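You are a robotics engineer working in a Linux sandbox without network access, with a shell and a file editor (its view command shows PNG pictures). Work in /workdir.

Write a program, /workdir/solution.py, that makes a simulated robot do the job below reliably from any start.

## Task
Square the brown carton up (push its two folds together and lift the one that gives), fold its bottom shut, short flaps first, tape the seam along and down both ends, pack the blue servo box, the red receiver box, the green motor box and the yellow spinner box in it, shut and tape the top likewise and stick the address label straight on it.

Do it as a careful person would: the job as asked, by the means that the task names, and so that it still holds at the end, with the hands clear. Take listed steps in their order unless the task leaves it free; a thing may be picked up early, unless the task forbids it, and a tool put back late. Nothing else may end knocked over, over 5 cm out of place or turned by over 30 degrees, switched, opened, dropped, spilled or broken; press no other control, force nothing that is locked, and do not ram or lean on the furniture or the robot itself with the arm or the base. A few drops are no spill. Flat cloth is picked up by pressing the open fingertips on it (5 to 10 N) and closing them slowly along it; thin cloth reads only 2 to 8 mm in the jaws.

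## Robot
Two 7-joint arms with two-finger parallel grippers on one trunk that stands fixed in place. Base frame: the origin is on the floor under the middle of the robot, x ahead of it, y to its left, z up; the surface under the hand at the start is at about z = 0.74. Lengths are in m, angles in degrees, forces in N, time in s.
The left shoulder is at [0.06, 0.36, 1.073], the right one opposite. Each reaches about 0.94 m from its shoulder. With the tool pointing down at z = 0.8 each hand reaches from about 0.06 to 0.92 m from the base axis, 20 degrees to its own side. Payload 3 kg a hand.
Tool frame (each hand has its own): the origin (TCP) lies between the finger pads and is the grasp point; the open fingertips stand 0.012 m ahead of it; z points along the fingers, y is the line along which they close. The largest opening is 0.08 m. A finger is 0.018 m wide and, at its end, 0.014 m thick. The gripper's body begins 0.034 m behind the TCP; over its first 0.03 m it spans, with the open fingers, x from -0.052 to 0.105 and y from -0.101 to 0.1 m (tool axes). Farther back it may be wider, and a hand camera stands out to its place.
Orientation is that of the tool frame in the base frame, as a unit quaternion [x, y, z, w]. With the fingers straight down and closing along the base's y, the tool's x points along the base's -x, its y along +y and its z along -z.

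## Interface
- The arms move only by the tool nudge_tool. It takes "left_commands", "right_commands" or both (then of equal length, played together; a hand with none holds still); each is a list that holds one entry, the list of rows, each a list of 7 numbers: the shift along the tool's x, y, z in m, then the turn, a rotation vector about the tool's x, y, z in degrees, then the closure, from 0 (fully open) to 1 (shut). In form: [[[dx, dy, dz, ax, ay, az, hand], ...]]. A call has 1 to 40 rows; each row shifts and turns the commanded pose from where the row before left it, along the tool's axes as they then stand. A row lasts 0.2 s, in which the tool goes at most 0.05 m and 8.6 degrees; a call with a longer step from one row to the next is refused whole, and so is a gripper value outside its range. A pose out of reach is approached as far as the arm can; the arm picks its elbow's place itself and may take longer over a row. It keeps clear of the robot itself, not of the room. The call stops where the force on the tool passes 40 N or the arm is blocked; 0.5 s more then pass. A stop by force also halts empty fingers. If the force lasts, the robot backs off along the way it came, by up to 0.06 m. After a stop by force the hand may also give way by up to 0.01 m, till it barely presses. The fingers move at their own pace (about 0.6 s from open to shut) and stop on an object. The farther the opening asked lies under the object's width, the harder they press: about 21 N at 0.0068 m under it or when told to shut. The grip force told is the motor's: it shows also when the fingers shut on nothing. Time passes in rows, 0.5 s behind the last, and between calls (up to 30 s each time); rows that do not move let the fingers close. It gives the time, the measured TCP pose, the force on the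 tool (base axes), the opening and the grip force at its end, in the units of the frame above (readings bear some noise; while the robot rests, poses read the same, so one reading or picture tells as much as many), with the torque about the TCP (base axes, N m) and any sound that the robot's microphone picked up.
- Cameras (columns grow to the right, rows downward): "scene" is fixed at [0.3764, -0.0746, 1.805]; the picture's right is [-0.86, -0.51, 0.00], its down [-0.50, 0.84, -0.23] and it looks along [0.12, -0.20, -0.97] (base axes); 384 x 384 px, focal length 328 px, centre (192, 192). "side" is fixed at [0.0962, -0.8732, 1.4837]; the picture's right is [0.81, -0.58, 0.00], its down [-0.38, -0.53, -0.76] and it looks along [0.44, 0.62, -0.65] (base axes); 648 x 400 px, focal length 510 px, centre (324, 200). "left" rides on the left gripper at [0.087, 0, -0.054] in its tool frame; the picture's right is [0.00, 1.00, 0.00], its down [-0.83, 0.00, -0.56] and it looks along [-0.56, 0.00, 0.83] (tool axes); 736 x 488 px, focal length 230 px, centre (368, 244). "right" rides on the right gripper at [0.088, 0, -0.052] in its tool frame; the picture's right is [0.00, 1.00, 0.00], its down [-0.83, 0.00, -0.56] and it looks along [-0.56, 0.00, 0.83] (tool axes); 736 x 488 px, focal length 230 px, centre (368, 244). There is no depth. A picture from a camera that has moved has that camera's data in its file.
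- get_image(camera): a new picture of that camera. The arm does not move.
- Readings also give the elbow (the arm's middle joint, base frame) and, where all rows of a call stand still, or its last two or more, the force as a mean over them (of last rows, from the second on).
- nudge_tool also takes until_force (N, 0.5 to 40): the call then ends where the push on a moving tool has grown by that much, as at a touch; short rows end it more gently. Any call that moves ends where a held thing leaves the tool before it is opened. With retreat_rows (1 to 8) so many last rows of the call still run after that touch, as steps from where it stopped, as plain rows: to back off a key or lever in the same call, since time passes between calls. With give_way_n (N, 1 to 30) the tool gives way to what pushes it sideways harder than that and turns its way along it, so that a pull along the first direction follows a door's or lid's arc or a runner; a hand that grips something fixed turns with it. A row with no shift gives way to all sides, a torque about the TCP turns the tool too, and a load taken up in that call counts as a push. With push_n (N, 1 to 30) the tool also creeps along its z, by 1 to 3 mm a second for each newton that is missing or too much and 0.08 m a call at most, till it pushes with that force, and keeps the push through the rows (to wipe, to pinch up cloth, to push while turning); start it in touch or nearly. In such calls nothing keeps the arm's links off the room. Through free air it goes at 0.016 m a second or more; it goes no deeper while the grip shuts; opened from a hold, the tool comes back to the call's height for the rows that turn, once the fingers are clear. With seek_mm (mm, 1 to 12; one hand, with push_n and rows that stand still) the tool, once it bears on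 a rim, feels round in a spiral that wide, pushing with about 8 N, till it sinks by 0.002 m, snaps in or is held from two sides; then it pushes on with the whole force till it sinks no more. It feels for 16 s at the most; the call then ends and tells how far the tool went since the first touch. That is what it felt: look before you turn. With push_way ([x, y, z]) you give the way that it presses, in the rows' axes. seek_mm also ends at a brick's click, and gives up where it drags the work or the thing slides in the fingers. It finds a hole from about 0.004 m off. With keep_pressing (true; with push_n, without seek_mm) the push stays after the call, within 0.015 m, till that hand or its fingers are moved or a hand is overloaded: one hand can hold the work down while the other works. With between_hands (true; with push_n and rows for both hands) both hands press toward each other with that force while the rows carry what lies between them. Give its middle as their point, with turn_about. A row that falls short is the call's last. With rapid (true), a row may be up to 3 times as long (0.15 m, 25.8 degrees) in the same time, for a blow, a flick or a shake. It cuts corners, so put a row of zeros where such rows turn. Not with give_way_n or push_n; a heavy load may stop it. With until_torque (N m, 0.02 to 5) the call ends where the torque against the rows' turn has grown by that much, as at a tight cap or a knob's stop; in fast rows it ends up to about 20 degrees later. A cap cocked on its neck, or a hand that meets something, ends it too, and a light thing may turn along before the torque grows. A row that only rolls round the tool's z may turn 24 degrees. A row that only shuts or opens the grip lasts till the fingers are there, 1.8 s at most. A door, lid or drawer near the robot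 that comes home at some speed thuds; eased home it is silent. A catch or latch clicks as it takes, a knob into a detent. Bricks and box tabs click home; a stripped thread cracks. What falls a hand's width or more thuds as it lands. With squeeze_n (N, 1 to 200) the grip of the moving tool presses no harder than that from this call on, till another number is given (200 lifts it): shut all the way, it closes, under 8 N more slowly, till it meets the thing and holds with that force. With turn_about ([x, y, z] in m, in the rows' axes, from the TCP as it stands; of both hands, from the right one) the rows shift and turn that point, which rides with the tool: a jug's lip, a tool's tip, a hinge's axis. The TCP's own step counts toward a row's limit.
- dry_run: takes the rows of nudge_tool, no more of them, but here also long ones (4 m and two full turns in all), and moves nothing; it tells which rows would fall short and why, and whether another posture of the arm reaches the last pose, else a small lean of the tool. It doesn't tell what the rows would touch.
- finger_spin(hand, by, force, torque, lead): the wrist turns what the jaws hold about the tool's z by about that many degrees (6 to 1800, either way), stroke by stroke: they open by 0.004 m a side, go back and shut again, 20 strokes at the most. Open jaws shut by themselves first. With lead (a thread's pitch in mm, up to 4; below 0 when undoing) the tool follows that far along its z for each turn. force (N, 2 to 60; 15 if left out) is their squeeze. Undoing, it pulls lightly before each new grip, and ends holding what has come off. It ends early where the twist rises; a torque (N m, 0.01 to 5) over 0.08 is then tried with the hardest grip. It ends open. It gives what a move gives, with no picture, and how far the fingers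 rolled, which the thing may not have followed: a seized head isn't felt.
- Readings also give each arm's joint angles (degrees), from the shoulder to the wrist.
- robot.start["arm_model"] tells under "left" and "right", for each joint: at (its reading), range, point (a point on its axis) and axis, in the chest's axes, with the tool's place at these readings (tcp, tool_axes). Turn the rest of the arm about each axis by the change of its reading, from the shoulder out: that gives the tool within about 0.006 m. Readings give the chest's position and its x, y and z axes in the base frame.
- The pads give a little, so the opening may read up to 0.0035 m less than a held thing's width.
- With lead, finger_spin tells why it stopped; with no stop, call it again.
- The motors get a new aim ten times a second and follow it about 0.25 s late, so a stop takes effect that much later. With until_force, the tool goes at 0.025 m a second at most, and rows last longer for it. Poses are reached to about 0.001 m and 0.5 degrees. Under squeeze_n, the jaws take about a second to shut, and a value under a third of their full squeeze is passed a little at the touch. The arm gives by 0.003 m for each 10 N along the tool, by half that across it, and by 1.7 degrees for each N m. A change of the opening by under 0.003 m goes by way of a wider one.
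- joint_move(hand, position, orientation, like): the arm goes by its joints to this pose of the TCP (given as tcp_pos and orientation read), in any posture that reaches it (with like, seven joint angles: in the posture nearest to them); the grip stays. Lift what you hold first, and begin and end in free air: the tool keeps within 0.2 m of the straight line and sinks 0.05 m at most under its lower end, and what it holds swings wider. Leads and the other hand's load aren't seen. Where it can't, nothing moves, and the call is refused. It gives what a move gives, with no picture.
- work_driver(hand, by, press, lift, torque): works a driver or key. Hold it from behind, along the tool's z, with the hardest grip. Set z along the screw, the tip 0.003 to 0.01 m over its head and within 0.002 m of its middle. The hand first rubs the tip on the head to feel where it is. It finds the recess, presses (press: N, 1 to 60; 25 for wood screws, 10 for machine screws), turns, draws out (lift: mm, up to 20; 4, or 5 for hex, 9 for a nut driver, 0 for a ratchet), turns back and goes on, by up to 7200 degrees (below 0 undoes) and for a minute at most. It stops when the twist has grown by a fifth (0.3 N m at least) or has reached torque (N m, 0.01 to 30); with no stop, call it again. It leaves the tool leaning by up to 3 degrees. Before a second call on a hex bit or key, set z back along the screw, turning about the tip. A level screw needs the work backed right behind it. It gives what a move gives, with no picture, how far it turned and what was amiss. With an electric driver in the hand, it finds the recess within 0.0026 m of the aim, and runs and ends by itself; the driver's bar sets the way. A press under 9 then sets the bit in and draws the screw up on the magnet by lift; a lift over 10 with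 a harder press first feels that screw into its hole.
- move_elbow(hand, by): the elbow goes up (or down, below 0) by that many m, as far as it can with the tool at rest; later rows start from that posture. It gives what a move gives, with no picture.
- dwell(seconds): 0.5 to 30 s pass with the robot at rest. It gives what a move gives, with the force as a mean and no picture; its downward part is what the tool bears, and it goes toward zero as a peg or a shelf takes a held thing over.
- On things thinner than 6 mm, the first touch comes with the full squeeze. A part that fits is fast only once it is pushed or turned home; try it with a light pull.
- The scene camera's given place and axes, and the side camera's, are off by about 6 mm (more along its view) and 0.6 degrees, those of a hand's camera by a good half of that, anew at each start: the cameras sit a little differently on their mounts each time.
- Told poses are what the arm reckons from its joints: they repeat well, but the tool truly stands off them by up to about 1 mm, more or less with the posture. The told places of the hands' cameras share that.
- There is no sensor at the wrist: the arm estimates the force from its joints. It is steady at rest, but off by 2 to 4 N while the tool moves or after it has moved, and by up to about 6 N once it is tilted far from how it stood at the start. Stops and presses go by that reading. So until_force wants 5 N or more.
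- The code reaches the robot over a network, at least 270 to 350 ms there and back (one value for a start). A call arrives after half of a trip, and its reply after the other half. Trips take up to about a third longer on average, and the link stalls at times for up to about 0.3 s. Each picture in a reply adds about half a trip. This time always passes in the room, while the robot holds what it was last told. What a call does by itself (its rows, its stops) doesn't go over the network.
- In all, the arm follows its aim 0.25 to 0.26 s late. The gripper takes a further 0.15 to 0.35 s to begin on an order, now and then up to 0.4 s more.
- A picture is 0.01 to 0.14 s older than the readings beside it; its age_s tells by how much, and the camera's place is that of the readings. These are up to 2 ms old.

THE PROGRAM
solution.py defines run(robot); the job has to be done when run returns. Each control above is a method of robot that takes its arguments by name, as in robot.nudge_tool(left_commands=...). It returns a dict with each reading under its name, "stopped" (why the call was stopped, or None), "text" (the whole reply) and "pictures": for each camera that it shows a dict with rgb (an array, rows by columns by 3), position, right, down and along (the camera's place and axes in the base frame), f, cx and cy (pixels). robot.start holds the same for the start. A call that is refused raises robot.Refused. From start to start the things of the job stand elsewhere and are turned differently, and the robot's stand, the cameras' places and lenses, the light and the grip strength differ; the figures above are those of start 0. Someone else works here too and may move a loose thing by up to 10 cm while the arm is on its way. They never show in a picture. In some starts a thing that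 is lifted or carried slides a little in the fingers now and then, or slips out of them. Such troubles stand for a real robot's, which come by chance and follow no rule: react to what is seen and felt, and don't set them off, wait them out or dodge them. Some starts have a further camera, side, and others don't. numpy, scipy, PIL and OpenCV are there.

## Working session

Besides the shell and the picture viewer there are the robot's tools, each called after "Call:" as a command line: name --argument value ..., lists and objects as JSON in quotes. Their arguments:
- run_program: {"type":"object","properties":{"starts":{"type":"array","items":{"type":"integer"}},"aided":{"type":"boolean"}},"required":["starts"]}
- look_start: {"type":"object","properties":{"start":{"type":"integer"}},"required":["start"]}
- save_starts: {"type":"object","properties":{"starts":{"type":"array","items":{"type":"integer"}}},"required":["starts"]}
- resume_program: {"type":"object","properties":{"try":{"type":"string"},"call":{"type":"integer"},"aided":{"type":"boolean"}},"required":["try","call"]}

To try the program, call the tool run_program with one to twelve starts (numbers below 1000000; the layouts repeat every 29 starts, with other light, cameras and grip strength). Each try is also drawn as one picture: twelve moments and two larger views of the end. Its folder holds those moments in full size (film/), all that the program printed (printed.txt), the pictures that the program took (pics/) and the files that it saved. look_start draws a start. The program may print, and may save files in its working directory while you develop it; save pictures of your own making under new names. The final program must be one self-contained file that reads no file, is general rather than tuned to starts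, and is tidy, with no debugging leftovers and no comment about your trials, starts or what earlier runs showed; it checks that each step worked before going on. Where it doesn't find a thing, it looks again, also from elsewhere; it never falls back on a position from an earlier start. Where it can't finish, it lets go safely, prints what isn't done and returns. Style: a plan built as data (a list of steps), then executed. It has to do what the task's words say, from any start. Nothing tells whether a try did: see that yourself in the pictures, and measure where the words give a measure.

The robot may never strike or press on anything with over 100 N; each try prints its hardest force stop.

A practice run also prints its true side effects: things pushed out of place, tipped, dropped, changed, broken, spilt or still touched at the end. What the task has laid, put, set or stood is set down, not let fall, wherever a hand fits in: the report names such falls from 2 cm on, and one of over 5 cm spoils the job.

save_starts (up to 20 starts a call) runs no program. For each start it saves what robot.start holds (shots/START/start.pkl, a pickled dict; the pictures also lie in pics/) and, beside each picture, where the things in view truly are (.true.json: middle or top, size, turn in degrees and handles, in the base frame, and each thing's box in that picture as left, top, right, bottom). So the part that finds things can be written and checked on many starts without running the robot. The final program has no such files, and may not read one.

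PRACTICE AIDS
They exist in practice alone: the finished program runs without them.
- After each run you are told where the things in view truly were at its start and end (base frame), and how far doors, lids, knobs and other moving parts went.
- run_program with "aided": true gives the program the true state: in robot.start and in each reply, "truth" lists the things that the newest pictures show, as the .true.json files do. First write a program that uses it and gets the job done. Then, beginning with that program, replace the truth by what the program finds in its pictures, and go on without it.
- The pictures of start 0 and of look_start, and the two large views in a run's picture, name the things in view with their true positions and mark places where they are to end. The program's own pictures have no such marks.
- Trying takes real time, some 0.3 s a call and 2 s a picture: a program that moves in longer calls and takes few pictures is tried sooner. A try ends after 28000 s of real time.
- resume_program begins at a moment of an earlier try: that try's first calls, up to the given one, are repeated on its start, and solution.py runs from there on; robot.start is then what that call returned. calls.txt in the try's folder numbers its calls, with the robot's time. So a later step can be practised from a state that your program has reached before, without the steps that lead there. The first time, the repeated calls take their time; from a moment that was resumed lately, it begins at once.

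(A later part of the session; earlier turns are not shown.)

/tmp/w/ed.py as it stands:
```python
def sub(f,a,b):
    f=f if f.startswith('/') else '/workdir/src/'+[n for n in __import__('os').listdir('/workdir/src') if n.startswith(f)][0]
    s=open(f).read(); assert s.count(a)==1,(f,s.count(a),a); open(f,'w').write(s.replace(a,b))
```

```bash
cd /workdir; cat src/p1*.py
```

```text
"""Square a flat carton up, tape its bottom, pack it, tape its top and label it.

The hands' cameras find each thing by fitting its outline. Every motion is laid out in the
frame of the thing that it works on; the places of work are chosen for reach and clearance.
PLAN, at the end, lists the steps. Each step looks, acts and checks, and is tried again if
its check fails.
"""
import contextlib
import itertools
import math
from collections import namedtuple

import cv2
import numpy as np
from scipy.optimize import least_squares
from scipy.spatial import cKDTree
from scipy.spatial.transform import Rotation

X, Y, Z = np.eye(3)
HANDS = ("left", "right")
SHOULDER = {"left": np.array([0.06, 0.36, 1.073]), "right": np.array([0.06, -0.36, 1.073])}
TABLE = 0.74

# The carton: half length and width to the walls' middles, and heights over its middle.
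LENGTH, WIDTH, HEIGHT, CARD, FLAP = 0.1067, 0.0767, 0.0505, 0.002, 0.075
SHORT_HINGE = 0.047
ON_FLAPS, ON_BOTTOM = TABLE + HEIGHT + FLAP + 0.0005, TABLE + HEIGHT + 0.0015
FLOOR = TABLE + 0.007
TUBE = HEIGHT + FLAP

BOXES = {
    "blue": (0.045, 0.060, 0.028),
    "red": (0.042, 0.065, 0.024),
    "green": (0.048, 0.055, 0.040),
    "yellow": (0.040, 0.055, 0.036),
}

# The label and its feeder, about the label's middle, x pointing into the feeder.
LABEL, LABEL_Z = (0.114, 0.076), TABLE + 0.075
FEEDER = ((-0.026, -0.059, TABLE), (0.082, 0.059, TABLE + 0.072))

# The tape gun about its roller, x pointing away from the handle and y toward the roll.
GUN_ROLL, ROLL = np.array([-0.105, 0.06, 0]), 0.0535
GUN_HANDLE = ((-0.2935, 0.0233, -0.016), (-0.1655, 0.0432, 0.015))
GUN_GRASP, GRASP_OFFSET, GUN_OPENING = np.array([-0.187, 0.033, 0]), 0.008, 0.056
# How it lies, as (roll, pitch, height of the roller): on its proper side, on the other one, or on its back.
GUN_LIES = (0, 0, TABLE + 0.029), (-184, -3, TABLE + 0.027), (-90, -21.5, TABLE + 0.148)


class Trouble(Exception):
    """A motion or a check failed."""


class OutOfReach(Trouble):
    """An arm fell short of a pose."""


def require(condition, complaint):
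    if not condition:
        raise Trouble(complaint)


# ---------------------------------------------------------------- geometry
# A pose is (position, rotation matrix). A site is (x, y, yaw in degrees) on the table.

def vec(*values):
    return np.array(values, float)


def unit(v):
    return np.asarray(v, float) / np.linalg.norm(v)


def sin(degrees):
    return math.sin(math.radians(degrees))


def cos(degrees):
    return math.cos(math.radians(degrees))


def wrap(degrees, period=360):
    return (degrees + period / 2) % period - period / 2


def spin(rotation_vector):
    return cv2.Rodrigues(np.array(rotation_vector, float))[0]


def turn(axis, degrees):
    return spin(unit(axis) * math.radians(degrees))


def between(first, second):
    """The rotation vector from one orientation to another, in the first one's axes."""
    return Rotation.from_matrix(first.T @ second).as_rotvec()


def frame(z, x):
    z = unit(z)
    x = unit(x - z * np.dot(x, z))
    return np.column_stack([x, np.cross(z, x), z])


DOWN = frame(-Z, -X)


def lean(toward, degrees, camera_side):
    """Fingers down, but pointing so many degrees toward a level direction."""
    return turn(np.cross(toward, Z), degrees) @ frame(-Z, camera_side)


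def at(site, points):
    """Points of a site's frame in the base frame."""
    return np.asarray(points) @ turn(Z, site[2]).T + vec(site[0], site[1], 0)


def placed(site, poses):
    return [(at(site, p), turn(Z, site[2]) @ R) for p, R in poses]


def beside(site, x, y, yaw=0.0):
    return vec(*at(site, (x, y, 0))[:2], site[2] + yaw)


def gap(site, other):
    return np.linalg.norm(np.subtract(site, other) * (1, 1, 0.002))


def moved(pose, shift):
    return pose[0] + shift, pose[1]


def backed(pose, distance):
    return moved(pose, -distance * pose[1][:, 2])


def allow_for(slide, pose):
    """The pose that brings a held thing to the same place after it has slid in the fingers."""
    x, z, degrees = slide
    R = pose[1] @ turn(Y, -degrees)
    return pose[0] - R @ vec(x, 0, z), R


def ramp(start, end, pace):
    """Even steps from start to end, both included."""
    return np.linspace(start, end, max(1, math.ceil(abs(end - start) / pace)) + 1)


def swing_twist(hand, pose):
    """An orientation as a tilt and a turn about the vertical, on the side that the wrist can take."""
    p, R = pose
    axis = np.cross(-Z, R[:, 2])
    swing = axis * math.atan2(np.linalg.norm(axis), -R[2, 2]) / max(np.linalg.norm(axis), 1e-9)
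    level = spin(-swing) @ R @ DOWN.T
    middle = wrist_middle(hand, pose)
    return swing, middle + wrap(math.degrees(math.atan2(level[1, 0], level[0, 0])) - middle)


def wrist_turn(hand, pose):
    return abs(swing_twist(hand, pose)[1] - wrist_middle(hand, pose))


def wrist_middle(hand, pose):
    x, y, _ = pose[0] - 0.21 * pose[1][:, 2] - SHOULDER[hand]
    return math.degrees(math.atan2(y, x)) + 45


def blend(hand, first, last, count=10):
    (swing0, twist0), (swing1, twist1) = swing_twist(hand, first), swing_twist(hand, last)
    return [(first[0] + (last[0] - first[0]) * k,
             spin(swing0 + (swing1 - swing0) * k) @ turn(Z, twist0 + (twist1 - twist0) * k) @ DOWN)
            for k in np.linspace(0, 1, count + 1)]


def strain(hand, p, R):
    """By how much poses lie beyond the arm's easy reach, or too near its shoulder."""
    along = R[..., 2]
    wrist = p - 0.2104 * along - SHOULDER[hand]
    distance = np.linalg.norm(wrist, axis=-1)
    ahead = np.sum(wrist * along, axis=-1)
    stretch = np.hypot(ahead, np.sqrt(np.maximum(distance ** 2 - ahead ** 2, 0)) - 0.088)
    return np.maximum(stretch - 0.69, 0.28 - distance)


def within_reach(hand, pose, slack=0.0):
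    """The pose, drawn toward the shoulder as far as the arm needs."""
    back = unit((SHOULDER[hand] - pose[0] + 0.21 * pose[1][:, 2]) * (1, 1, 0))
    while slack < strain(hand, *pose) > strain(hand, *moved(pose, back * 0.005)):
        pose = moved(pose, back * 0.005)
    return pose


# ---------------------------------------------------------------- clearance

def block(low, high):
    return np.array(list(itertools.product(*zip(low, high))), float)


def lattice(low, high, pitch=0.022):
    return np.array(list(itertools.product(*(ramp(a, b, pitch) for a, b in zip(low, high)))))


def ring(radius, z, count=12):
    return np.array([(radius * cos(a), radius * sin(a), z) for a in np.arange(count) * 360 / count])


HAND_BODY = np.vstack([
    lattice((-0.017, -0.104, -0.1), (0.017, 0.104, -0.035), 0.035),
    lattice((-0.032, -0.06, -0.1), (0.032, 0.06, -0.035), 0.04),
    lattice((-0.055, -0.016, -0.083), (-0.032, 0.016, -0.047), 0.04),
    [(x, y, z) for x, z in ((0.098, -0.048), (0.113, -0.071), (0.09, -0.086), (0.07, -0.06)) for y in (-0.014, 0.014)],
    ring(0.045, -0.11), ring(0.07, -0.15), ring(0.055, -0.2), ring(0.055, -0.26),
])


def hand_points(pose, opening=0.0):
    fingers = [(x, side * (opening / 2 + out), z) for x in (-0.009, 0.009) for side in (-1, 1)
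               for out, z in ((0, 0.012), (0.015, 0.012), (0.02, -0.012), (0.026, -0.034))]
    return np.vstack([HAND_BODY, fingers]) @ pose[1].T + pose[0]


class Solid:
    """A block that things keep clear of."""

    def __init__(self, corners):
        edges = corners[[4, 2, 1]] - corners[0]
        self.middle, self.half = corners.mean(axis=0), np.linalg.norm(edges, axis=1) / 2
        self.axes = edges.T / (2 * self.half)

    def distance(self, points):
        over = np.abs((points - self.middle) @ self.axes) - self.half
        return np.linalg.norm(np.maximum(over, 0), axis=-1) + np.minimum(over.max(axis=-1), 0)


def clearance(points, solids):
    """The least distance of a cloud of points, or of each in a stack of clouds, from the solids."""
    return np.min([solid.distance(points).min(axis=-1) for solid in solids], axis=0)


# ---------------------------------------------------------------- the arms

class Arms:
    """Moves the hands through poses given in the base frame."""

    def __init__(self, robot):
        self.robot, self.reading = robot, robot.start
        self.opening = {hand: robot.start[hand + "_width"] for hand in HANDS}
        self.aim = {hand: self.pose(hand) for hand in HANDS}

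    def pose(self, hand):
        return vec(*self.reading[hand + "_tcp_pos"]), Rotation.from_quat(self.reading[hand + "_orientation"]).as_matrix()

    def force(self, hand):
        return vec(*self.reading[hand + "_contact_force"])

    def width(self, hand):
        return self.reading[hand + "_width"]

    def wait(self, seconds):
        self.reading = self.robot.dwell(seconds=seconds)

    def move(self, left=None, right=None, pace=0.04, degrees=8.0, **options):
        """Go through the poses, both hands in step. Tells whether a touch ended the move."""
        ways = {hand: [self.aim[hand], *way] for hand, way in zip(HANDS, (left, right)) if way}
        rows = {hand: [] for hand in ways}
        for legs in zip(*(zip(way, way[1:]) for way in ways.values())):
            turns = [between(a[1], b[1]) for a, b in legs]
            count = math.ceil(max(1, *(np.linalg.norm(b[0] - a[0]) / pace - 1e-6 for a, b in legs),
                                  *(math.degrees(np.linalg.norm(t)) / degrees - 1e-6 for t in turns)))
            for hand, (a, b), t in zip(ways, legs, turns):
                rows[hand] += [(a[0] + (b[0] - a[0]) * k, a[1] @ spin(t * k)) for k in np.arange(1, count + 1) / count]
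        total = len(next(iter(rows.values())))
        size = math.ceil(total / math.ceil(total / 40))
        return any(self.play({hand: rows[hand][i:i + size] for hand in rows}, options) for i in range(0, total, size))

    def play(self, rows, options):
        commands = {}
        for hand, poses in rows.items():
            closure = float(np.clip(1 - self.opening[hand] / 0.08, 0, 1))
            commands[hand + "_commands"] = [[
                [*map(float, a[1].T @ (b[0] - a[0])), *map(float, np.degrees(between(a[1], b[1]))), closure]
                for a, b in zip([self.aim[hand], *poses], poses)]]
        self.reading = self.robot.nudge_tool(**commands, **options)
        stop = self.reading["stopped"] or next((s for s in self.reading["text"].split("\n") if "out of reach" in s), None)
        if stop is None:
            self.aim.update({hand: poses[-1] for hand, poses in rows.items()})
            return False
        self.aim.update({hand: self.pose(hand) for hand in (HANDS if self.reading["stopped"] else rows)})
        if not self.reading["stopped"]:
            raise OutOfReach(stop)
        require("until_force" in options, stop)
        return True

    def pair(self, site, pairs, **options):
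        """Move both hands through (left, right) poses of a site's frame."""
        return self.move(*(placed(site, way) for way in zip(*pairs)), **options)

    def go(self, hand, *poses, **options):
        return self.move(**{hand: poses}, **options)

    def shift(self, hand, *shifts, **options):
        return self.go(hand, *(moved(self.aim[hand], s) for s in shifts), **options)

    def grip(self, hand, opening):
        self.opening[hand] = opening
        self.go(hand, self.aim[hand])
        return self.width(hand)

    def travel(self, ceiling, left=None, right=None, tries=3, **options):
        """Rise till the whole hand is over the ceiling, cross over, and sink to the pose."""
        ways = {}
        for hand, goal in zip(HANDS, (left, right)):
            if goal is not None:
                way = [moved(pose, Z * max(0.0, ceiling - hand_points(pose)[:, 2].min())) for pose in blend(hand, self.aim[hand], goal)]
                slacks = [0.012] + [0.0] * (len(way) - 2) + [0.012]
                ways[hand] = [within_reach(hand, pose, slack) for pose, slack in zip(way, slacks)] + [goal]
        try:
            self.move(**ways, **{"pace": 0.048, "degrees": 8.4, **options})
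        except OutOfReach:
            if tries == 1:
                raise
            self.travel(ceiling, left, right, tries - 1, **options)

    def take_posture(self, hand, pose, joints):
        """In free air: go to the pose in the posture nearest to these joint angles."""
        self.reading = self.robot.joint_move(hand=hand, position=pose[0].tolist(), like=list(joints),
                                             orientation=Rotation.from_matrix(pose[1]).as_quat().tolist())
        self.aim[hand] = self.pose(hand) if self.reading["stopped"] else pose
        require(not self.reading["stopped"], self.reading["stopped"])

    def settle(self):
        """With empty hands at rest: draw the sum of all the rows toward the measured poses."""
        for hand in HANDS:
            (p, R), (measured, axes) = self.aim[hand], self.pose(hand)
            self.aim[hand] = (p + measured) / 2, R @ spin(between(R, axes) / 2)
```

```bash
cd /workdir; cat src/p3*.py src/p5*.py; cat /tmp/w/x3.py
```

```text
# ---------------------------------------------------------------- the hands' poses at their work

def fingertip(point, push, R):
    """The pose at which the shut fingertips just touch, at the point, a face that they push."""
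    across = np.abs(R.T @ push)
    return point - 0.012 * R[:, 2] - push * (0.008 * across[0] + 0.014 * across[1]), R


def on_flat(up):
    """Flat carton: the open right fingertips on its middle."""
    return vec(0, -0.075, TABLE + 0.02 + up), DOWN


def backstop(angle, inward, up=0.0):
    """Lying carton: the left fingertips just over the table, against the left fold. They lean back as the wall rises."""
    tilt, clear = np.interp(angle, (30, 60), (6, 28)), np.interp(angle, (20, 60), (0.0008, 0.004))
    R = lean(-Y, tilt, Y)
    return vec(0, 0.105 - inward, TABLE + clear + 0.019 * sin(tilt) + up) + R @ vec(0.0095, 0, -0.012), R


def in_fold(angle, inward, up=0.0):
    """Lying carton: the lower fingertip of the open right hand in the crease of the right fold."""
    R = lean(Y, 20, -X)
    return vec(0, inward - 0.105 - 0.15 * cos(angle), TABLE + 0.0042 + 0.15 * sin(angle) + up) - R @ vec(0, -0.04, 0.012), R


def astride(angle, up):
    """Lying carton: that finger against the right wall, and the other one on the top, or so far over it."""
    depth = 0.08 * sin(20) - up
    return in_fold(angle, depth * min(cos(angle) / sin(angle), 0.36) - 0.004, 0.0038 - depth)


def clamp(z, half, dip, roll, x=0.0):
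    """Both hands' fingertips toward each other along y. Roll 0: the cameras toward the robot; 90: up."""
    return [fingertip(vec(x, 0, z) - push * half, push, turn(np.cross(Z, push), dip) @ frame(push, turn(Y, roll) @ -X))
            for push in (-Y, Y)]


def on_flap(middle, inward, angle, radius, R, folding=True, gap=0.0):
    """Upright carton: shut fingers against an upper flap, which stands at 0 and is shut at 90 degrees."""
    half, rise = (LENGTH, SHORT_HINGE) if inward[0] else (WIDTH, HEIGHT)
    along = Z * cos(angle) + inward * sin(angle)
    face = (Z * sin(angle) - inward * cos(angle)) * (1 if folding else -1)
    hinge = Z * (middle + rise) - inward * half + face * (CARD + gap)
    p, _ = fingertip(hinge + along * radius, -face, R)
    edge = R.T @ (hinge + along * FLAP - p)
    if edge[2] < 0.012:
        flank = unit(R.T @ -face * (1, 1, 0) + 1e-9)
        p = p - R @ flank * max(0.0, 0.008 * abs(flank[0]) + 0.014 * abs(flank[1]) - edge @ flank)
    return p, R


def on_short_flaps(angle, up=0.0):
    """Bottom up, the length across the robot: one finger of each open hand on a short flap."""
    poses = []
    for inward in (-X, X):
        R = lean(inward, 18, Y)
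        along, face = Z * cos(angle) + inward * sin(angle), Z * sin(angle) - inward * cos(angle)
        point = Z * (ON_FLAPS + SHORT_HINGE + up) - inward * LENGTH + along * np.interp(angle, (0, 90), (0.06, 0.04))
        sideways = R[:, 1] * np.sign(R[:, 1] @ inward)
        poses.append((point + face * (CARD + 0.007 * abs(sideways @ face)) - 0.012 * R[:, 2] - 0.047 * sideways, R))
    return poses


def pinching(up):
    """Bottom up, the length across the robot: the right fingers astride the near long flap."""
    return vec(0, WIDTH, ON_FLAPS + TUBE - 0.0175 + up), DOWN


def on_long_flaps(middle, angle, gap=0.0):
    radius, tilt = np.interp(angle, (0, 60), (0.06, 0.045)), np.interp(angle, (-60, -40), (50, 30))
    return [on_flap(middle, inward, angle, radius, lean(inward, tilt, -inward), gap=gap) for inward in (-Y, Y)]


def in_long_flaps(angle, gap=0.0):
    radius, tilt = np.interp(angle, (-125, -60), (0.045, 0.06)), np.interp(angle, (-125, -60), (10, 25))
    return [on_flap(ON_BOTTOM, inward, angle, radius, lean(inward, tilt, -inward), False, gap) for inward in (-Y, Y)]


def on_short_flap(inward, angle, folding=True, gap=0.0):
    """Top up: the right fingers against one short flap."""
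    radius = np.interp(angle, (0, 90), (0.058, 0.04))
    return on_flap(ON_BOTTOM, inward, angle, radius, lean(Y, 8, -Y), folding, gap)


def on_rim(up):
    """Top up: the left fingers on the left wall, holding the carton down."""
    return fingertip(vec(0, WIDTH, ON_BOTTOM + HEIGHT + CARD + up), -Z, lean(-Y, 35, Y))


def over_seam(top, up):
    """The open left fingers, one on each long flap, near the robot's end."""
    return fingertip(vec(-0.058, 0, top + up), -Z, turn(Z, -40) @ turn(Y, -30) @ DOWN)


def beside_seam(top, up, out=0.0):
    return fingertip(vec(0, 0.058 + out, top + up), -Z, lean(-Y, 50, Y))


def taping(x, z, pitch):
    """The right hand with the gun's roller at (x, z) over the seam; the handle rises at the pitch."""
    axes = frame(-Y, vec(cos(pitch), 0, -sin(pitch)))
    return vec(x, 0, z) + axes @ (GUN_GRASP + Z * GRASP_OFFSET), axes @ DOWN


HANDOVER = vec(0.52, -0.07, 1.08)


def hanging_gun(backward, away=0.0):
    """The right hand on the handle of the gun, which hangs nose down; its camera is up at 0 and down at 180."""
    return HANDOVER - Y * (GRASP_OFFSET + away), frame(Y, turn(Y, -backward) @ Z)


def on_hanging_gun(twist, up=0.0):
    """The left hand on the end of that handle."""
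    return HANDOVER + Z * (0.096 + up), turn(Z, twist) @ DOWN


def at_ends(top):
    """The left camera on the carton's near end, the right one on its far end."""
    return [facing(x, y, top + 0.11, top - 0.04) for x, y in ((-0.22, 0.03), (0.22, -0.03))]


def at_held_label():
    return facing(-0.16, 0.24, LABEL_END[2] + 0.26, LABEL_END[2])


def standing_on(corners, R, box):
    """The hand's pose at which a held box, with these corners in the tool's frame, stands at a box's place."""
    turned = corners @ R.T
    return vec(*box.site[:2] - turned[:, :2].mean(axis=0), box.base - turned[:, 2].min()), R


def at_label(ahead=0.0, up=0.0):
    """The right hand with the label's free end between its fingers, one over and one under it."""
    R = frame(X - Z, -Y)
    return vec(0.014 - LABEL[0] / 2 + ahead, 0, LABEL_Z + up) - 0.012 * R[:, 2], R


LABEL_END = vec(-0.056, 0.035, ON_BOTTOM + HEIGHT + CARD)
HELD_LABEL = block((-LABEL[1] / 2, 0, 0), (LABEL[1] / 2, 0, LABEL[0]))[[0, 1, 4, 5]] @ turn(X, -10).T


def laying(angle, pitch=40):
    """The right hand with the label's free end on the carton, the label rising at the angle."""
    return LABEL_END + 0.1136 * vec(cos(angle), 0, sin(angle)), frame(vec(-cos(pitch), 0, -sin(pitch)), Y)


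def on_label(along, up):
    return fingertip(LABEL_END + vec(along, 0.015, up), -Z, turn(Z, -70) @ turn(Y, -45) @ DOWN)



# ---------------------------------------------------------------- finding things

SURVEY = [
    (view((0.45, 0.02, 1.15), (0.72, -0.06, TABLE), 80), view((0.44, -0.5, 1.15), (0.66, -0.5, TABLE), 90)),
    (view((0.42, 0.08, 1.02), (0.78, -0.2, TABLE), 52), view((0.44, -0.62, 1.02), (0.82, -0.42, TABLE), 118)),
    (view((0.58, 0.06, 1.08), (0.64, 0.01, TABLE), 55), view((0.6, -0.6, 1.08), (0.65, -0.57, TABLE), 125)),
    (view((0.66, 0.13, 1.12), (0.66, -0.17, TABLE), 0), view((0.58, -0.66, 1.12), (0.58, -0.38, TABLE), 180)),
]
SITE_SPREAD = (0.02, 0.02, 20)


class Eyes:
    """The cameras on the hands."""

    def __init__(self, robot, arms):
        self.robot, self.arms = robot, arms
        self.mounts, self.casts = {hand: np.zeros(6) for hand in HANDS}, {}

    def look(self, *hands, hiding=True):
        """Pictures by these hands' cameras; what the other hand may cover is left out."""
        pictures = [Picture(hand, self.robot.get_image(camera=hand)["pictures"][hand], self.arms.width(hand), self.mounts[hand])
                    for hand in hands]
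        for picture in pictures if self.casts else ():
            other = HANDS[picture.hand == "left"]
            points = hand_points(self.arms.pose(other), self.arms.width(other))
            ahead = points[(points - picture.eye) @ picture.axes[:, 2] > 0.02]
            picture.hide([ahead] if hiding and len(ahead) else [])
            picture.balance(self.casts[picture.hand])
        return pictures

    def survey(self, ceiling):
        """Pictures of the whole table. The first survey also calibrates the cameras."""
        pictures = []
        self.arms.opening.update(left=0.08, right=0.08)
        for pair in SURVEY:
            self.arms.travel(ceiling, *pair)
            pictures += self.look(*HANDS)
        if not self.casts:
            self.mounts = calibrate(pictures)
            for picture in pictures:
                picture.correct(self.mounts[picture.hand])
            self.casts = {hand: table_cast([p for p in pictures if p.hand == hand]) for hand in HANDS}
            for picture in pictures:
                picture.balance(self.casts[picture.hand])
        return pictures

    def slide_of(self, picture, kind, corners, bend):
        """How a thing has slid in the right hand, as (x, z, turn about y), and the support.

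        Its corners are given in the tool's frame. It may also have bent or twisted about the axis bend.
        """
        p, R = self.arms.pose("right")

        def model(values):
            x, z, pitch, y, bent = values
            return [p + (corners @ (turn(Y, pitch) @ turn(bend, bent)).T + vec(x, y, z)) @ R.T]

        values, support = fit([picture], kind, model, np.zeros(5), (0.006, 0.005, 5, 0.001, 2), (24, 16, 12, 8, 5, 3, 3))
        return values[:3], support


def likeliest(candidates, enough=1.0):
    """Of (thing, support) pairs the best supported one, or the first that has enough."""
    best = None, -1.0
    for candidate in candidates:
        best = max(best, candidate, key=lambda entry: entry[1])
        if best[1] >= enough:
            break
    return best


def find(pictures, kind, pieces, yaws, region, turns=(0,), count=1, **options):
    """Fits of a rigid shape, each as (site, support)."""
    return [fit(pictures, kind, standing(lambda: pieces), site + Z * extra, SITE_SPREAD, **options)
            for site in search(pictures, kind, pieces, yaws, region, count) for extra in turns]


def find_gun(pictures, bench):
    """The gun on its proper side, or else in any way that it may have fallen."""
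    def fits(lie, region, seen):
        return [(Gun(site, lie), support) for site, support in find(seen, "gun", gun_shape(*lie), np.arange(-180, 180, 6), region, count=2)]

    def tilted(gun):
        values, support = fit(pictures, "gun", standing(gun_shape), (*gun.site, *gun.lie), SITE_SPREAD + (6, 6, 0.015))
        return Gun(values[:3], values[3:]), support - 0.08

    usual = bench.front + 0.05, bench.front + 0.65, -1.0, -0.35
    best = likeliest(fits(GUN_LIES[0], usual, [picture for picture in pictures if picture.hand == "right"]))
    if best[1] >= 0.6:
        return best
    anywhere = bench.front - 0.1, bench.front + 0.65, -1.0, bench.mat - 0.22
    found = [entry for lie in GUN_LIES for entry in fits(lie, anywhere, pictures)]
    return likeliest([best] + found + [tilted(gun) for gun, _ in found])


def find_feeder(pictures, bench):
    """The feeder, at the site of its label."""
    region, fits = (bench.front + 0.1, bench.front + 0.6, -0.35, bench.mat), []
    for site, support in find(pictures, "dark", feeder_shape(), np.arange(-45, 46, 6), region, (-30, 0, 30), 3):
        site, more = find_label(pictures, site)
        fits.append((Feeder(site), (support + more) / 2))
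    return likeliest(fits)


def find_flat(pictures, bench):
    site, support = find(pictures, "card", tube_shape(2), np.arange(-90, 90, 6), bench.area())[0]
    return Carton(site, None, [2]), support


def find_box(pictures, name, region, bases):
    """A box that stands on any of its faces, at one of these heights."""
    def fits(size, base):
        site, support = likeliest(find(pictures, name, box_shape(size, base), np.arange(0, 180, 15), region,
                                       range(0, 180, 30), 3, reaches=(6, 4, 3, 3)))
        return Box(site, size, base), support - 0.05 * (size != BOXES[name])

    a, b, c = BOXES[name]
    return likeliest((fits(size, base) for base in bases for size in ((a, b, c), (c, b, a), (a, c, b))), 0.65)


def find_label(pictures, site, z=LABEL_Z - 0.001, leeway=1):
    """The label near a site, lying flat at a height."""
    return fit(pictures, "paper", standing(lambda: label_shape(z)), site, leeway * vec(0.004, 0.004, 2), np.repeat((6 * leeway, 4, 3), 2))


def tape_cover(pictures, carton):
    """The taped share of the seam, and of the upper part of the near and the far wall."""
    end, top = LENGTH + CARD, carton.top()

    def share(views, line):
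        points = at(carton.site, line + vec(-0.055, -0.008, 0.008, 0.055)[:, None, None] * Y)
        browns = [sample([picture], "brown", points) for picture in views]
        return np.mean(np.max([np.min(b[1:3], axis=0) - np.mean(b[::3], axis=0) for b in browns], axis=0) > 0.13)

    walls = [share([p for p in pictures if side * (p.eye[0] - carton.site[0]) > end],
                   np.linspace((side * end, 0, top - 0.01), (side * end, 0, top - 0.035), 10)) for side in (-1, 1)]
    return [share(pictures, np.linspace((0.008 - end, 0, top), (end - 0.008, 0, top), 50)), *walls]
def heard(arms):
    return ''.join(l for l in arms.reading['text'].split('\n') if 'heard' in l).replace('heard: ', '')

def prepare(job):
    arms, top, site = job.arms, job.carton.top(), job.carton.site
    job.shut_long_flaps(0.065)
    arms.shift("left", Z * 0.009)
    arms.opening["left"] = 0.024
    arms.move(left=placed(site, [over_seam(top, 0.007)]), pace=0.012)
    arms.move(left=placed(site, [over_seam(top, -0.005)]), pace=0.004)
    arms.shift("right", Z * 0.03)
    job.carton.angles[:] = 90
    job.take_gun()
    roller = Roller(arms, job.eyes, job.carton)
    job.carry_gun(placed(site, [taping(LENGTH + 0.03, top + 0.045, 102)])[0], job.gun_home.load())
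    return roller

def trial(job, roller, name, stations, pace=0.003, lane=0, yaw=0, **options):
    arms, top, site = job.arms, job.carton.top(), beside(beside(job.carton.site, LENGTH, lane, yaw), -LENGTH, 0)
    go = lambda st, pace, **o: arms.go("right", *(allow_for(roller.slide, p) for p in placed(site, [taping(LENGTH + x, top + z, p) for x, z, p in st])), pace=pace, degrees=3.5, **o)
    roller.see_slide()
    go([(0.03, 0.045, 102), (0.021, 0, 108), (0.019, -0.05, 112)], 0.015, **options)
    rest, t0, out = arms.force("right"), arms.reading['right_ft_torque'][1], []
    for st in stations + [(-0.014, 0.008, 93), (-0.034, 0.008, 89), (-0.04, 0.1, 89)]:
        group = st if isinstance(st, list) else [st]
        go(group, pace if st in stations else 0.006)
        f = arms.force("right") - rest; st = group[-1]
        if st[0] == -0.014 or st[0] == -0.034: roller.slide[0] += (8 - f[2]) / 2000
        out.append(f"({st[0]*1000:.0f},{st[1]*1000:.0f},{st[2]}) F{f[0]:.0f},{f[2]:.0f} M{arms.reading['right_ft_torque'][1]-t0:.1f} w{arms.width('right')*1000:.1f} {heard(arms)}")
    log('TRIAL', name, 'grip', arms.reading['right_grasp_force'], 'slide', np.round(roller.slide, 4), '\n  T ' + '; '.join(out))


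CORNER = [[(0.004, 0.012, 112), (0.003, 0.019, 108), (-0.006, 0.019, 97), (-0.008, 0.011, 95)]]
def taps(zs, out=0.009, deep=0.002):
    return [[(out, z - 0.001, 112), (deep, z, 112), (deep, z, 112)] for z in zs]
def experiment(job):
    r = prepare(job)
    trial(job, r, 'taps', taps((-0.044, -0.031, -0.018, -0.005)) + CORNER)
    trial(job, r, 'taps weak', taps((-0.044, -0.031, -0.018, -0.005)) + CORNER, lane=0.051, squeeze_n=18)
    trial(job, r, 'taps weaker', taps((-0.044, -0.031, -0.018, -0.005)) + CORNER, lane=-0.051, squeeze_n=16)
    job.arms.go("right", job.arms.aim["right"], squeeze_n=200)
    job.arms.move(left=placed(job.carton.site, [beside_seam(job.carton.top(), 0.15, 0.15)]), pace=0.02)
    job.lay_gun(job.gun_home)
    job.is_taped()
```

```bash
cd /workdir; cp -r src /tmp/w/src_085; cat > /tmp/w/e1.py <<'EOF'
from ed import sub
sub('p6', '''UP_FAR_END = [
    ([(0.03, 0.045, 102), (0.021, 0, 108), (0.019, -0.054, 112)], 0.015, None),
    ([(0.001, -0.038, 112)], 0.003, None),
    ([(0.001, -0.003, 112)], 0.006, None),
    ([(0.001, 0.012, 112), (0.002, 0.019, 108), (-0.006, 0.019, 97), (-0.008, 0.011, 95)], 0.003, (0, 2)),
''', '''# Up the far end the roller dabs the tape on, since the grip yields under a steady push in that direction.
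DABS = [station for z in (-0.044, -0.031, -0.018, -0.005) for station in [(0.009, z - 0.001, 112)] + [(0.002, z, 112)] * 4]
UP_FAR_END = [
    ([(0.03, 0.045, 102), (0.021, 0, 108), (0.019, -0.05, 112)], 0.015, None),
    (DABS, 0.003, None),
    ([(0.004, 0.012, 112), (0.003, 0.019, 108), (-0.006, 0.019, 97), (-0.008, 0.012, 95)], 0.003, (0, 2)),
''')
EOF
cd /tmp/w && python e1.py; cd /workdir; sed -n 255,272p src/p6*.py; cat src/p4*.py
```

```text
        """Put aside the boxes that are in the way of the work, or couldn't be got at beside the open carton."""
        if self.carton.angles[0] > 15:
            return
        bench, busy = self.bench, self.choose_sites()
        carton = Carton(self.sites["top up"], ON_BOTTOM, (-45, -20, -75, -75)).solids()
        waiting = [name for name, box in bench.boxes.items() if clearance(busy, box.solids()) < ELBOW_ROOM
                   or bench.packing_grasp(box, bench.solids(name) + carton).shortfall > 0.004]
        while waiting:
            name = min(waiting, key=lambda n: bench.best_grasp(bench.boxes[n], bench.solids(n)).shortfall)
            waiting.remove(name)
            self.put_aside(name, busy, carton)

    def slot(self, box, grasp, side):
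        """The box as it would stand at one side of the carton, on the floor or on a packed one; the hand's orientation."""
        offset = side * max(0.032, box.size[grasp.quarter % 2] / 2 + 0.004)
        site = beside(self.carton.site, 0, offset, -90 * (side + grasp.quarter))
        column = Box(site, (*box.size[:2], 0.2)).solids()
        tops = [other.base + other.size[2] for other in self.packed.values() if clearance(filled([other.corners()]), column) < -0.006]


# ---------------------------------------------------------------- the things

class Carton:
    """Where the carton is and how it stands: lying (middle None) with its wall's angle, or upright with its flaps'."""

    def __init__(self, site, middle, angles, skew=0.0):
        self.site, self.middle, self.angles, self.skew = vec(*site), middle, vec(*angles), skew

    def top(self):
        """The height of the shut flaps."""
        return self.middle + HEIGHT + CARD

    def shape(self, *angles):
        return tube_shape(angles[0]) if self.middle is None else upright_shape(self.middle, *angles)

    def pieces(self):
        return [at(self.site, piece) for piece in self.shape(*self.angles, self.skew)]

    def solids(self):
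        if self.middle is None:
            corners = np.vstack(self.shape(*self.angles))
            return [Solid(at(self.site, block(corners.min(axis=0), corners.max(axis=0))))]
        return [Solid(piece) for piece in self.pieces()]

    def fitted(self, pictures, values, leeway, **options):
        """The carton fitted to the pictures from these values on, and the share of its outline that agrees."""
        spread = SITE_SPREAD + (leeway,) * len(self.angles) + (2,)
        values, support = fit(pictures, "card", standing(self.shape), values, spread, **options)
        return Carton(values[:3], self.middle, values[3:-1], values[-1]), support

    def values(self):
        return vec(*self.site, *self.angles, self.skew)

    def refit(self, pictures):
        """The carton as the pictures show it near its site, with any angles."""
        choices = np.arange(2, 120, 8) if self.middle is None else np.arange(-110, 91, 10)
        model, values = standing(self.shape), self.fitted(pictures, self.values(), 5)[0].values()
        for index in range(3, len(values) - 1):
            trials = [np.where(np.arange(len(values)) == index, angle, values) for angle in (values[index], *choices)]
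            values = max(trials, key=lambda trial: overlap(pictures, "card", model(trial)) - 2 * abs(trial - values).sum())
        return self.fitted(pictures, values, 10)

    def seek(self, pictures, reach=0.14):
        """The same, if it may have been moved."""
        found, (x, y, yaw) = self.refit(pictures), self.site
        others = [(2,), (30,), (60,), (88,)] if self.middle is None else [found[0].angles]
        for angles in [self.angles] + others:
            if found[1] < 0.55:
                region = x - reach, x + reach, y - reach, y + reach
                site = search(pictures, "card", self.shape(*angles), yaw + np.arange(-84, 85, 6), region)[0]
                found = max(found, Carton(site, self.middle, angles).refit(pictures), key=lambda entry: entry[1])
        return found


Grasp = namedtuple("Grasp", "shortfall hand quarter tilt askew")


class Box:
    """A box, with its size as it stands and the height that it stands on."""

    def __init__(self, site, size, base=TABLE):
        self.site, self.size, self.base = vec(*site), size, base

    def corners(self):
        return at(self.site, box_shape(self.size, self.base)[0])

    def solids(self):
        return [Solid(self.corners())]

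    def pose(self, grasp, askew=0):
        R = turn(Z, self.site[2] + 90 * grasp.quarter + askew) @ DOWN @ turn(Y, grasp.tilt)
        return vec(*self.site[:2], self.base + self.size[2] - 0.001), R

    def width(self, grasp):
        return self.size[1 - grasp.quarter % 2]

    def opening(self, grasp):
        return min(self.width(grasp) + 0.022, 0.08)


class Gun:
    """The tape gun. Unless it lies on its proper side, its side plate makes the fingers take it farther out."""

    def __init__(self, site, lie=GUN_LIES[0]):
        self.site, self.lie = vec(*site), lie
        self.quarter = round(lie[0] / 90)
        self.out = 0.016 if self.quarter else 0.0

    def middle(self):
        return beside(self.site, -0.14, 0.05)

    def pieces(self):
        return [at(self.site, piece) for piece in gun_shape(*self.lie)]

    def blocks(self):
        parts = [block((-x, -y, -0.029), (x, y, 0.029)) + GUN_ROLL for x, y in ((0.055, 0.03), (0.03, 0.055))]
        parts += [block((-0.07, -0.013, -0.029), (0.013, 0.03, 0.029)), block(*GUN_HANDLE)]
        return [at(self.site, lying(part, *self.lie)) for part in parts]

    def solids(self):
        return [Solid(corners) for corners in self.blocks()]

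    def grasp(self, backward=0, out=0.0, tilt=0):
        """The hand's pose on the handle, so far out toward its end. Its camera is over that end at 0 and over the roll at 180."""
        axes = turn(Y, self.lie[1]) @ turn(X, wrap(self.lie[0], 90))
        point = lying(GUN_GRASP - X * (self.out + out), *self.lie) + axes[:, 2] * GRASP_OFFSET
        return placed(self.site, [(point, axes @ turn(Z, backward) @ DOWN @ turn(Y, tilt))])[0]

    def drawn(self, pivot, x, y, yaw):
        """The gun, turned about a point and shifted."""
        return Gun(beside((pivot[0] + x, pivot[1] + y, yaw), *self.site[:2] - pivot[:2], self.site[2]), self.lie)

    def load(self, *hold):
        """Points all over the gun, in the frame of the tool that grasps it."""
        p, R = self.grasp(*hold)
        return (thinned(filled(self.blocks()), 0.02) - p) @ R


class Feeder:
    def __init__(self, site):
        self.site = vec(*site)

    def solids(self):
        label = block((-LABEL[0] / 2, -0.046, LABEL_Z - 0.006), (LABEL[0] / 2, 0.046, LABEL_Z + 0.002))
        return [Solid(at(self.site, corners)) for corners in (block(*FEEDER), label)]


# ---------------------------------------------------------------- where to work

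ELBOW_ROOM = 0.012
PACKING_TILTS, ANY_TILTS = (22, 12, 30), (10, 0, 22, -12, 34, 46)


def filled(pieces):
    """Points all over the pieces."""
    return np.vstack([a + (b - a) * np.linspace(0, 1, 2 + int(np.linalg.norm(b - a) / 0.025))[:, None]
                      for piece in pieces for a, b in itertools.combinations(piece, 2)])


def thinned(points, pitch=0.012):
    return points[np.unique(np.round(points / pitch), axis=0, return_index=True)[1]]


def lack(needed, had):
    return np.maximum(needed - had, 0)


class Stage:
    """The room that the hands and the carton need at one place of work, in the carton's frame."""

    def __init__(self, wish, footing, pieces, pairs=(), left=(), right=()):
        self.wish, self.footing = vec(*wish), footing
        self.poses = {"left": [*left, *(pair[0] for pair in pairs)], "right": [*right, *(pair[1] for pair in pairs)]}
        points = np.vstack([filled(pieces)] + [hand_points(pose) for hand in HANDS for pose in self.poses[hand]])
        self.points = thinned(points[(points[:, 2] < TABLE + 0.11) | (points[:, 0] > 0.16)])

    def costs(self, bench, sites):
        """How unfit each of these sites, all of one yaw, is for the work."""
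        shifts, yaw = (sites * (1, 1, 0))[:, None], (0, 0, sites[0, 2])
        points = at(yaw, self.points) + shifts
        room = clearance(points, bench.fixtures())
        cost = 3 * lack(0.02, room) + 12 * lack(0.006, room) + 4 * lack(bench.front + self.footing, sites[:, 0])
        for hand in HANDS:
            p, R = map(np.array, zip(*placed(yaw, self.poses[hand])))
            cost += 8 * lack(strain(hand, p + shifts, R).max(axis=1), 0)
        for box in bench.boxes.values():
            cost += 0.012 * (clearance(points, box.solids()) < ELBOW_ROOM)
        return cost + np.linalg.norm((sites - self.wish) * (0.5, 1, 0.002), axis=1)

    def cost(self, bench, site):
        return self.costs(bench, vec(*site)[None])[0]

    def best_site(self, bench, extra=lambda sites: 0):
        grids = [self.wish + plane(ramp(-0.09, 0.09, 0.01), ramp(-0.09, 0.06, 0.01), yaw).reshape(-1, 3) for yaw in (-10, -5, 0, 5, 10)]
        return np.vstack(grids)[np.argmin(np.concatenate([self.costs(bench, sites) + extra(sites) for sites in grids]))]


def tape_poses(top):
    return [taping(LENGTH + 0.022, top - 0.055, 112), taping(LENGTH, top, 110), taping(-LENGTH - 0.01, top, 20),
            taping(-LENGTH - 0.01, top - 0.055, 20), taping(-LENGTH - 0.05, top - 0.055, 55)]


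def stages():
    """The places where the carton is opened, where its bottom is shut, where it is packed, and labelled."""
    high, low = ON_FLAPS + HEIGHT + CARD, ON_BOTTOM + HEIGHT + CARD
    return {
        "lying": Stage((0.53, -0.3, 0), 0.09, tube_shape(2) + tube_shape(90) + tube_shape(135),
                       [(backstop(angle, -0.012), in_fold(angle, -0.012)) for angle in (2, 24, 60, 90)]
                       + [clamp(TABLE + 0.108, LENGTH + out, 35, 0) for out in (0, 0.03)]),
        "bottom up": Stage((0.565, -0.31, 0), 0.115, [np.vstack([ring(0.135, z) for z in (TABLE, high)])],
                           [clamp(ON_FLAPS, LENGTH + 0.03, 15, 90), placed((0, 0, 90), on_short_flaps(-25)),
                            on_long_flaps(ON_FLAPS, -25), clamp(ON_FLAPS - 0.015, WIDTH + 0.02, 35, -90),
                            clamp(ON_FLAPS - 0.015, WIDTH, 35, -90)],
                           [over_seam(high, 0), beside_seam(high, 0)], tape_poses(high)),
        "top up": Stage((0.545, -0.315, 0), 0.105, upright_shape(ON_BOTTOM, -60, -25, -125, -125),
                        [clamp(ON_BOTTOM + 0.015, WIDTH + out, 28, 90) for out in (0, 0.03)]
                        + [in_long_flaps(-125), on_long_flaps(ON_BOTTOM, -78)],
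                        [on_rim(0), over_seam(low, 0), beside_seam(low, 0)], tape_poses(low) + [on_short_flap(X, -30)]),
        "label": Stage((0.56, -0.31, 0), 0.08, upright_shape(ON_BOTTOM, 90, 90, 90, 90), [],
                       [on_label(0.015, 0), on_label(0.1, 0)], [laying(angle) for angle in (51, 13)]),
    }


class Bench:
    """What is known of the table and the things on it."""

    def __init__(self, front, mat, leaflet):
        self.front, self.mat, self.leaflet = front, mat, leaflet
        self.feeder = self.gun = None
        self.boxes, self.misses = {}, []

    def area(self):
        return self.front, self.front + 0.52, self.mat - 0.85, self.mat - 0.015

    def fixtures(self, gun=True):
        leaflet = Solid(block((0, -0.8, 0), (0.1, -0.2, 0.3)) @ turn(Y, 30).T + vec(self.leaflet, 0, TABLE))
        kit = Solid(block((0, self.mat - 1.2, TABLE), (1.2, self.mat - 0.88, TABLE + 0.075)))
        return [leaflet, kit] + self.feeder.solids() + (self.gun.solids() if gun else [])

    def solids(self, but=None):
        """Everything on the table except the carton and the named thing."""
        return self.fixtures(but != "gun") + [box.solids()[0] for name, box in self.boxes.items() if name != but]

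    def shortfall(self, hand, pose, opening, solids):
        """What a hand lacks in room and reach to come to a pose on a box, and a lesser cost for comfort."""
        cloths = Solid(block((0, self.mat + 0.025, TABLE), (1.2, 0.6, TABLE + 0.085)))
        way = pose, backed(pose, 0.03), backed(pose, 0.075), moved(backed(pose, 0.075), Z * 0.05)
        points, twist = np.vstack([hand_points(station, opening) for station in way]), wrist_turn(hand, pose)
        room, from_cloths = min(clearance(points, solids), points[:, 2].min() - TABLE), clearance(points, [cloths])
        missed = sum(other == hand and np.linalg.norm(p - pose[0]) < 0.012 and np.linalg.norm(between(R, pose[1])) < 0.4
                     for other, (p, R) in self.misses)
        return (lack(0.005, room) + lack(strain(hand, *pose), 0.012) + 0.001 * lack(twist, 138) + 0.1 * lack(-0.01, from_cloths)
                + 0.02 * missed,
                0.1 * lack(0.015, min(room, from_cloths)) + 3e-6 * twist)

    def best_grasp(self, box, solids, tilts=ANY_TILTS, hands=HANDS):
        """The grasp with most room and easiest reach."""
        ranked = []
        for choice in itertools.product(hands, range(4), tilts, (0, -12, 12)):
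            grasp = Grasp(0, *choice)
            shortfall, cost = self.shortfall(grasp.hand, box.pose(grasp, grasp.askew), box.opening(grasp), solids)
            cost += 2e-5 * (abs(grasp.tilt - tilts[0]) + 4 * abs(grasp.askew)) + 0.02 * box.width(grasp) + 5e-4 * (grasp.hand == "left")
            ranked.append((shortfall + cost, grasp._replace(shortfall=shortfall)))
        return min(ranked)[1]

    def packing_grasp(self, box, solids):
        return self.best_grasp(box, solids, PACKING_TILTS, ["right"])

    def slide(self, start, goal):
        """The sites through which the flat carton is best drawn from one site to another. It turns only while it slides."""
        points, fixtures = thinned(filled(tube_shape(2))), self.fixtures()
        first, last = beside(start, 0, -0.075), beside(goal, 0, -0.075)
        ways = [np.vstack([np.linspace(first, first + (last - first) * shares + vec(*detour, 0), 7),
                           np.linspace(first + (last - first) * shares + vec(*detour, 0), last, 7)[1:]])
                for shares in ((0.5, 0.5, 0.5), (0.7, 0.7, 0.1), (0.1, 0.1, 0.9), (1, 0, 0.5), (0, 1, 0.5))
                for detour in ((0, 0), (-0.025, 0), (0, 0.02), (0, -0.02))]

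        def cost(way):
            room = clearance(np.array([at(beside(site, 0, 0.075), points) for site in way]), fixtures)
            length = np.linalg.norm(np.diff(way[:, :2], axis=0), axis=1).sum()
            return np.sum(lack(0.015, room)) + 0.05 * length + 0.2 * lack(0.003 * abs(goal[2] - start[2]), length)

        return [beside(site, 0, 0.075) for site in min(ways, key=cost)]

    def spot_for(self, name, grasp, busy, carton):
        """The box put down anew, out of the busy points, where it can be taken from beside the carton's solids."""
        box, solids = self.boxes[name], self.solids(name)
        on_gun = hand_points(self.gun.grasp(), 0.075)
        busy = np.vstack([busy, on_gun[on_gun[:, 2] < TABLE + 0.075]])
        grid = plane(ramp(self.front + 0.045, 0.84, 0.015), ramp(self.mat - 0.78, self.mat - 0.04, 0.015), TABLE + 0.02).reshape(-1, 3)
        room = np.minimum(clearance(grid[:, None], solids), cKDTree(busy[:, :2]).query(grid[:, :2])[0])
        costs = (6 * lack(0.06, room) + 0.3 * np.linalg.norm(grid[:, :2] - box.site[:2], axis=1)
                 + 6 * lack(strain(grasp.hand, grid, DOWN), 0.03))
        ranked = []
        for index, heading in itertools.product(np.argsort(costs)[:90], (0, 90, 180, -90)):
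            there = Box((*grid[index, :2], heading - 90 * grasp.quarter), box.size)
            shortfall = (self.shortfall(grasp.hand, there.pose(grasp), box.opening(grasp), solids)[0]
                         + lack(0.014, clearance(busy, there.solids())) + lack(0.012, clearance(filled([there.corners()]), solids)))
            ranked.append((costs[index] + 30 * shortfall + 1e-4 * abs(wrap(there.site[2] - box.site[2])), there))
        ranked = sorted(ranked, key=lambda entry: entry[0])[:30]
        return min(ranked, key=lambda entry: entry[0] + 20 * self.packing_grasp(entry[1], solids + carton).shortfall)[1]

    def gun_hold(self, gun, carton, holds=((0,), (180,))):
        """Of these ways to grasp the gun, the one that lacks least, after what it lacks."""
        solids = self.solids("gun") + carton + gun.solids()[:-1]
        ranked = [(round(self.shortfall("right", gun.grasp(*hold), GUN_OPENING, solids)[0], 3), hold) for hold in holds]
        return min(ranked, key=lambda entry: entry[0])

    def gun_drag(self, hold, carton):
        """The gun all along the way on which a hand with this hold draws it into the open."""
        pivot, solids = self.gun.grasp(*hold)[0], self.solids("gun") + carton
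        ways = [[self.gun.drawn(pivot, x * k, y * k, yaw * k ** 2) for k in np.arange(1, 7) / 6]
                for x in ramp(-0.1, 0.1, 0.05) for y in ramp(0.12, -0.24, 0.06) for yaw in ramp(-60, 60, 30)]
        load = self.gun.load(*hold)

        def cost(way):
            poses = [gun.grasp(*hold) for gun in way]
            room = clearance(np.array([np.vstack([load @ R.T + p, hand_points((p, R))]) for p, R in poses]), solids)
            return (lack(0.01, room).sum() + lack(self.front + 0.06, way[-1].middle()[0]) + 0.01 * gap(way[-1].site, self.gun.site)
                    + 3 * self.gun_hold(way[-1], carton)[0] + 3 * self.gun_hold(way[-1], carton, [hold])[0])

        return min(ways, key=cost)

    def gun_way(self, first, last, load, carton):
        """The right hand's way with the gun, no higher than the table and the things on it demand."""
        solids = self.solids("gun") + carton + [Solid(block((0, -2, 0), (2, 2, TABLE)))]
        way, levels = [within_reach("right", pose) for pose in blend("right", first, last, 20)], TABLE + np.arange(0.03, 0.5, 0.01)

        def lowest(p, R):
            points = np.vstack([load @ R.T, hand_points((0, R), 0.02)]) + p * (1, 1, 0)
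            return levels[clearance(points + levels[:, None, None] * Z, solids) < 0.03].max(initial=levels[0]) + 0.01

        heights = vec(first[0][2], *(lowest(*pose) for pose in way[1:-1]), last[0][2])
        apart = np.abs(np.subtract.outer(range(len(way)), range(len(way))))
        heights = np.max(heights - 0.03 * lack(apart, 1), axis=1)
        return [(vec(*p[:2], z), R) for (p, R), z in zip(way, heights)] + [last]
```

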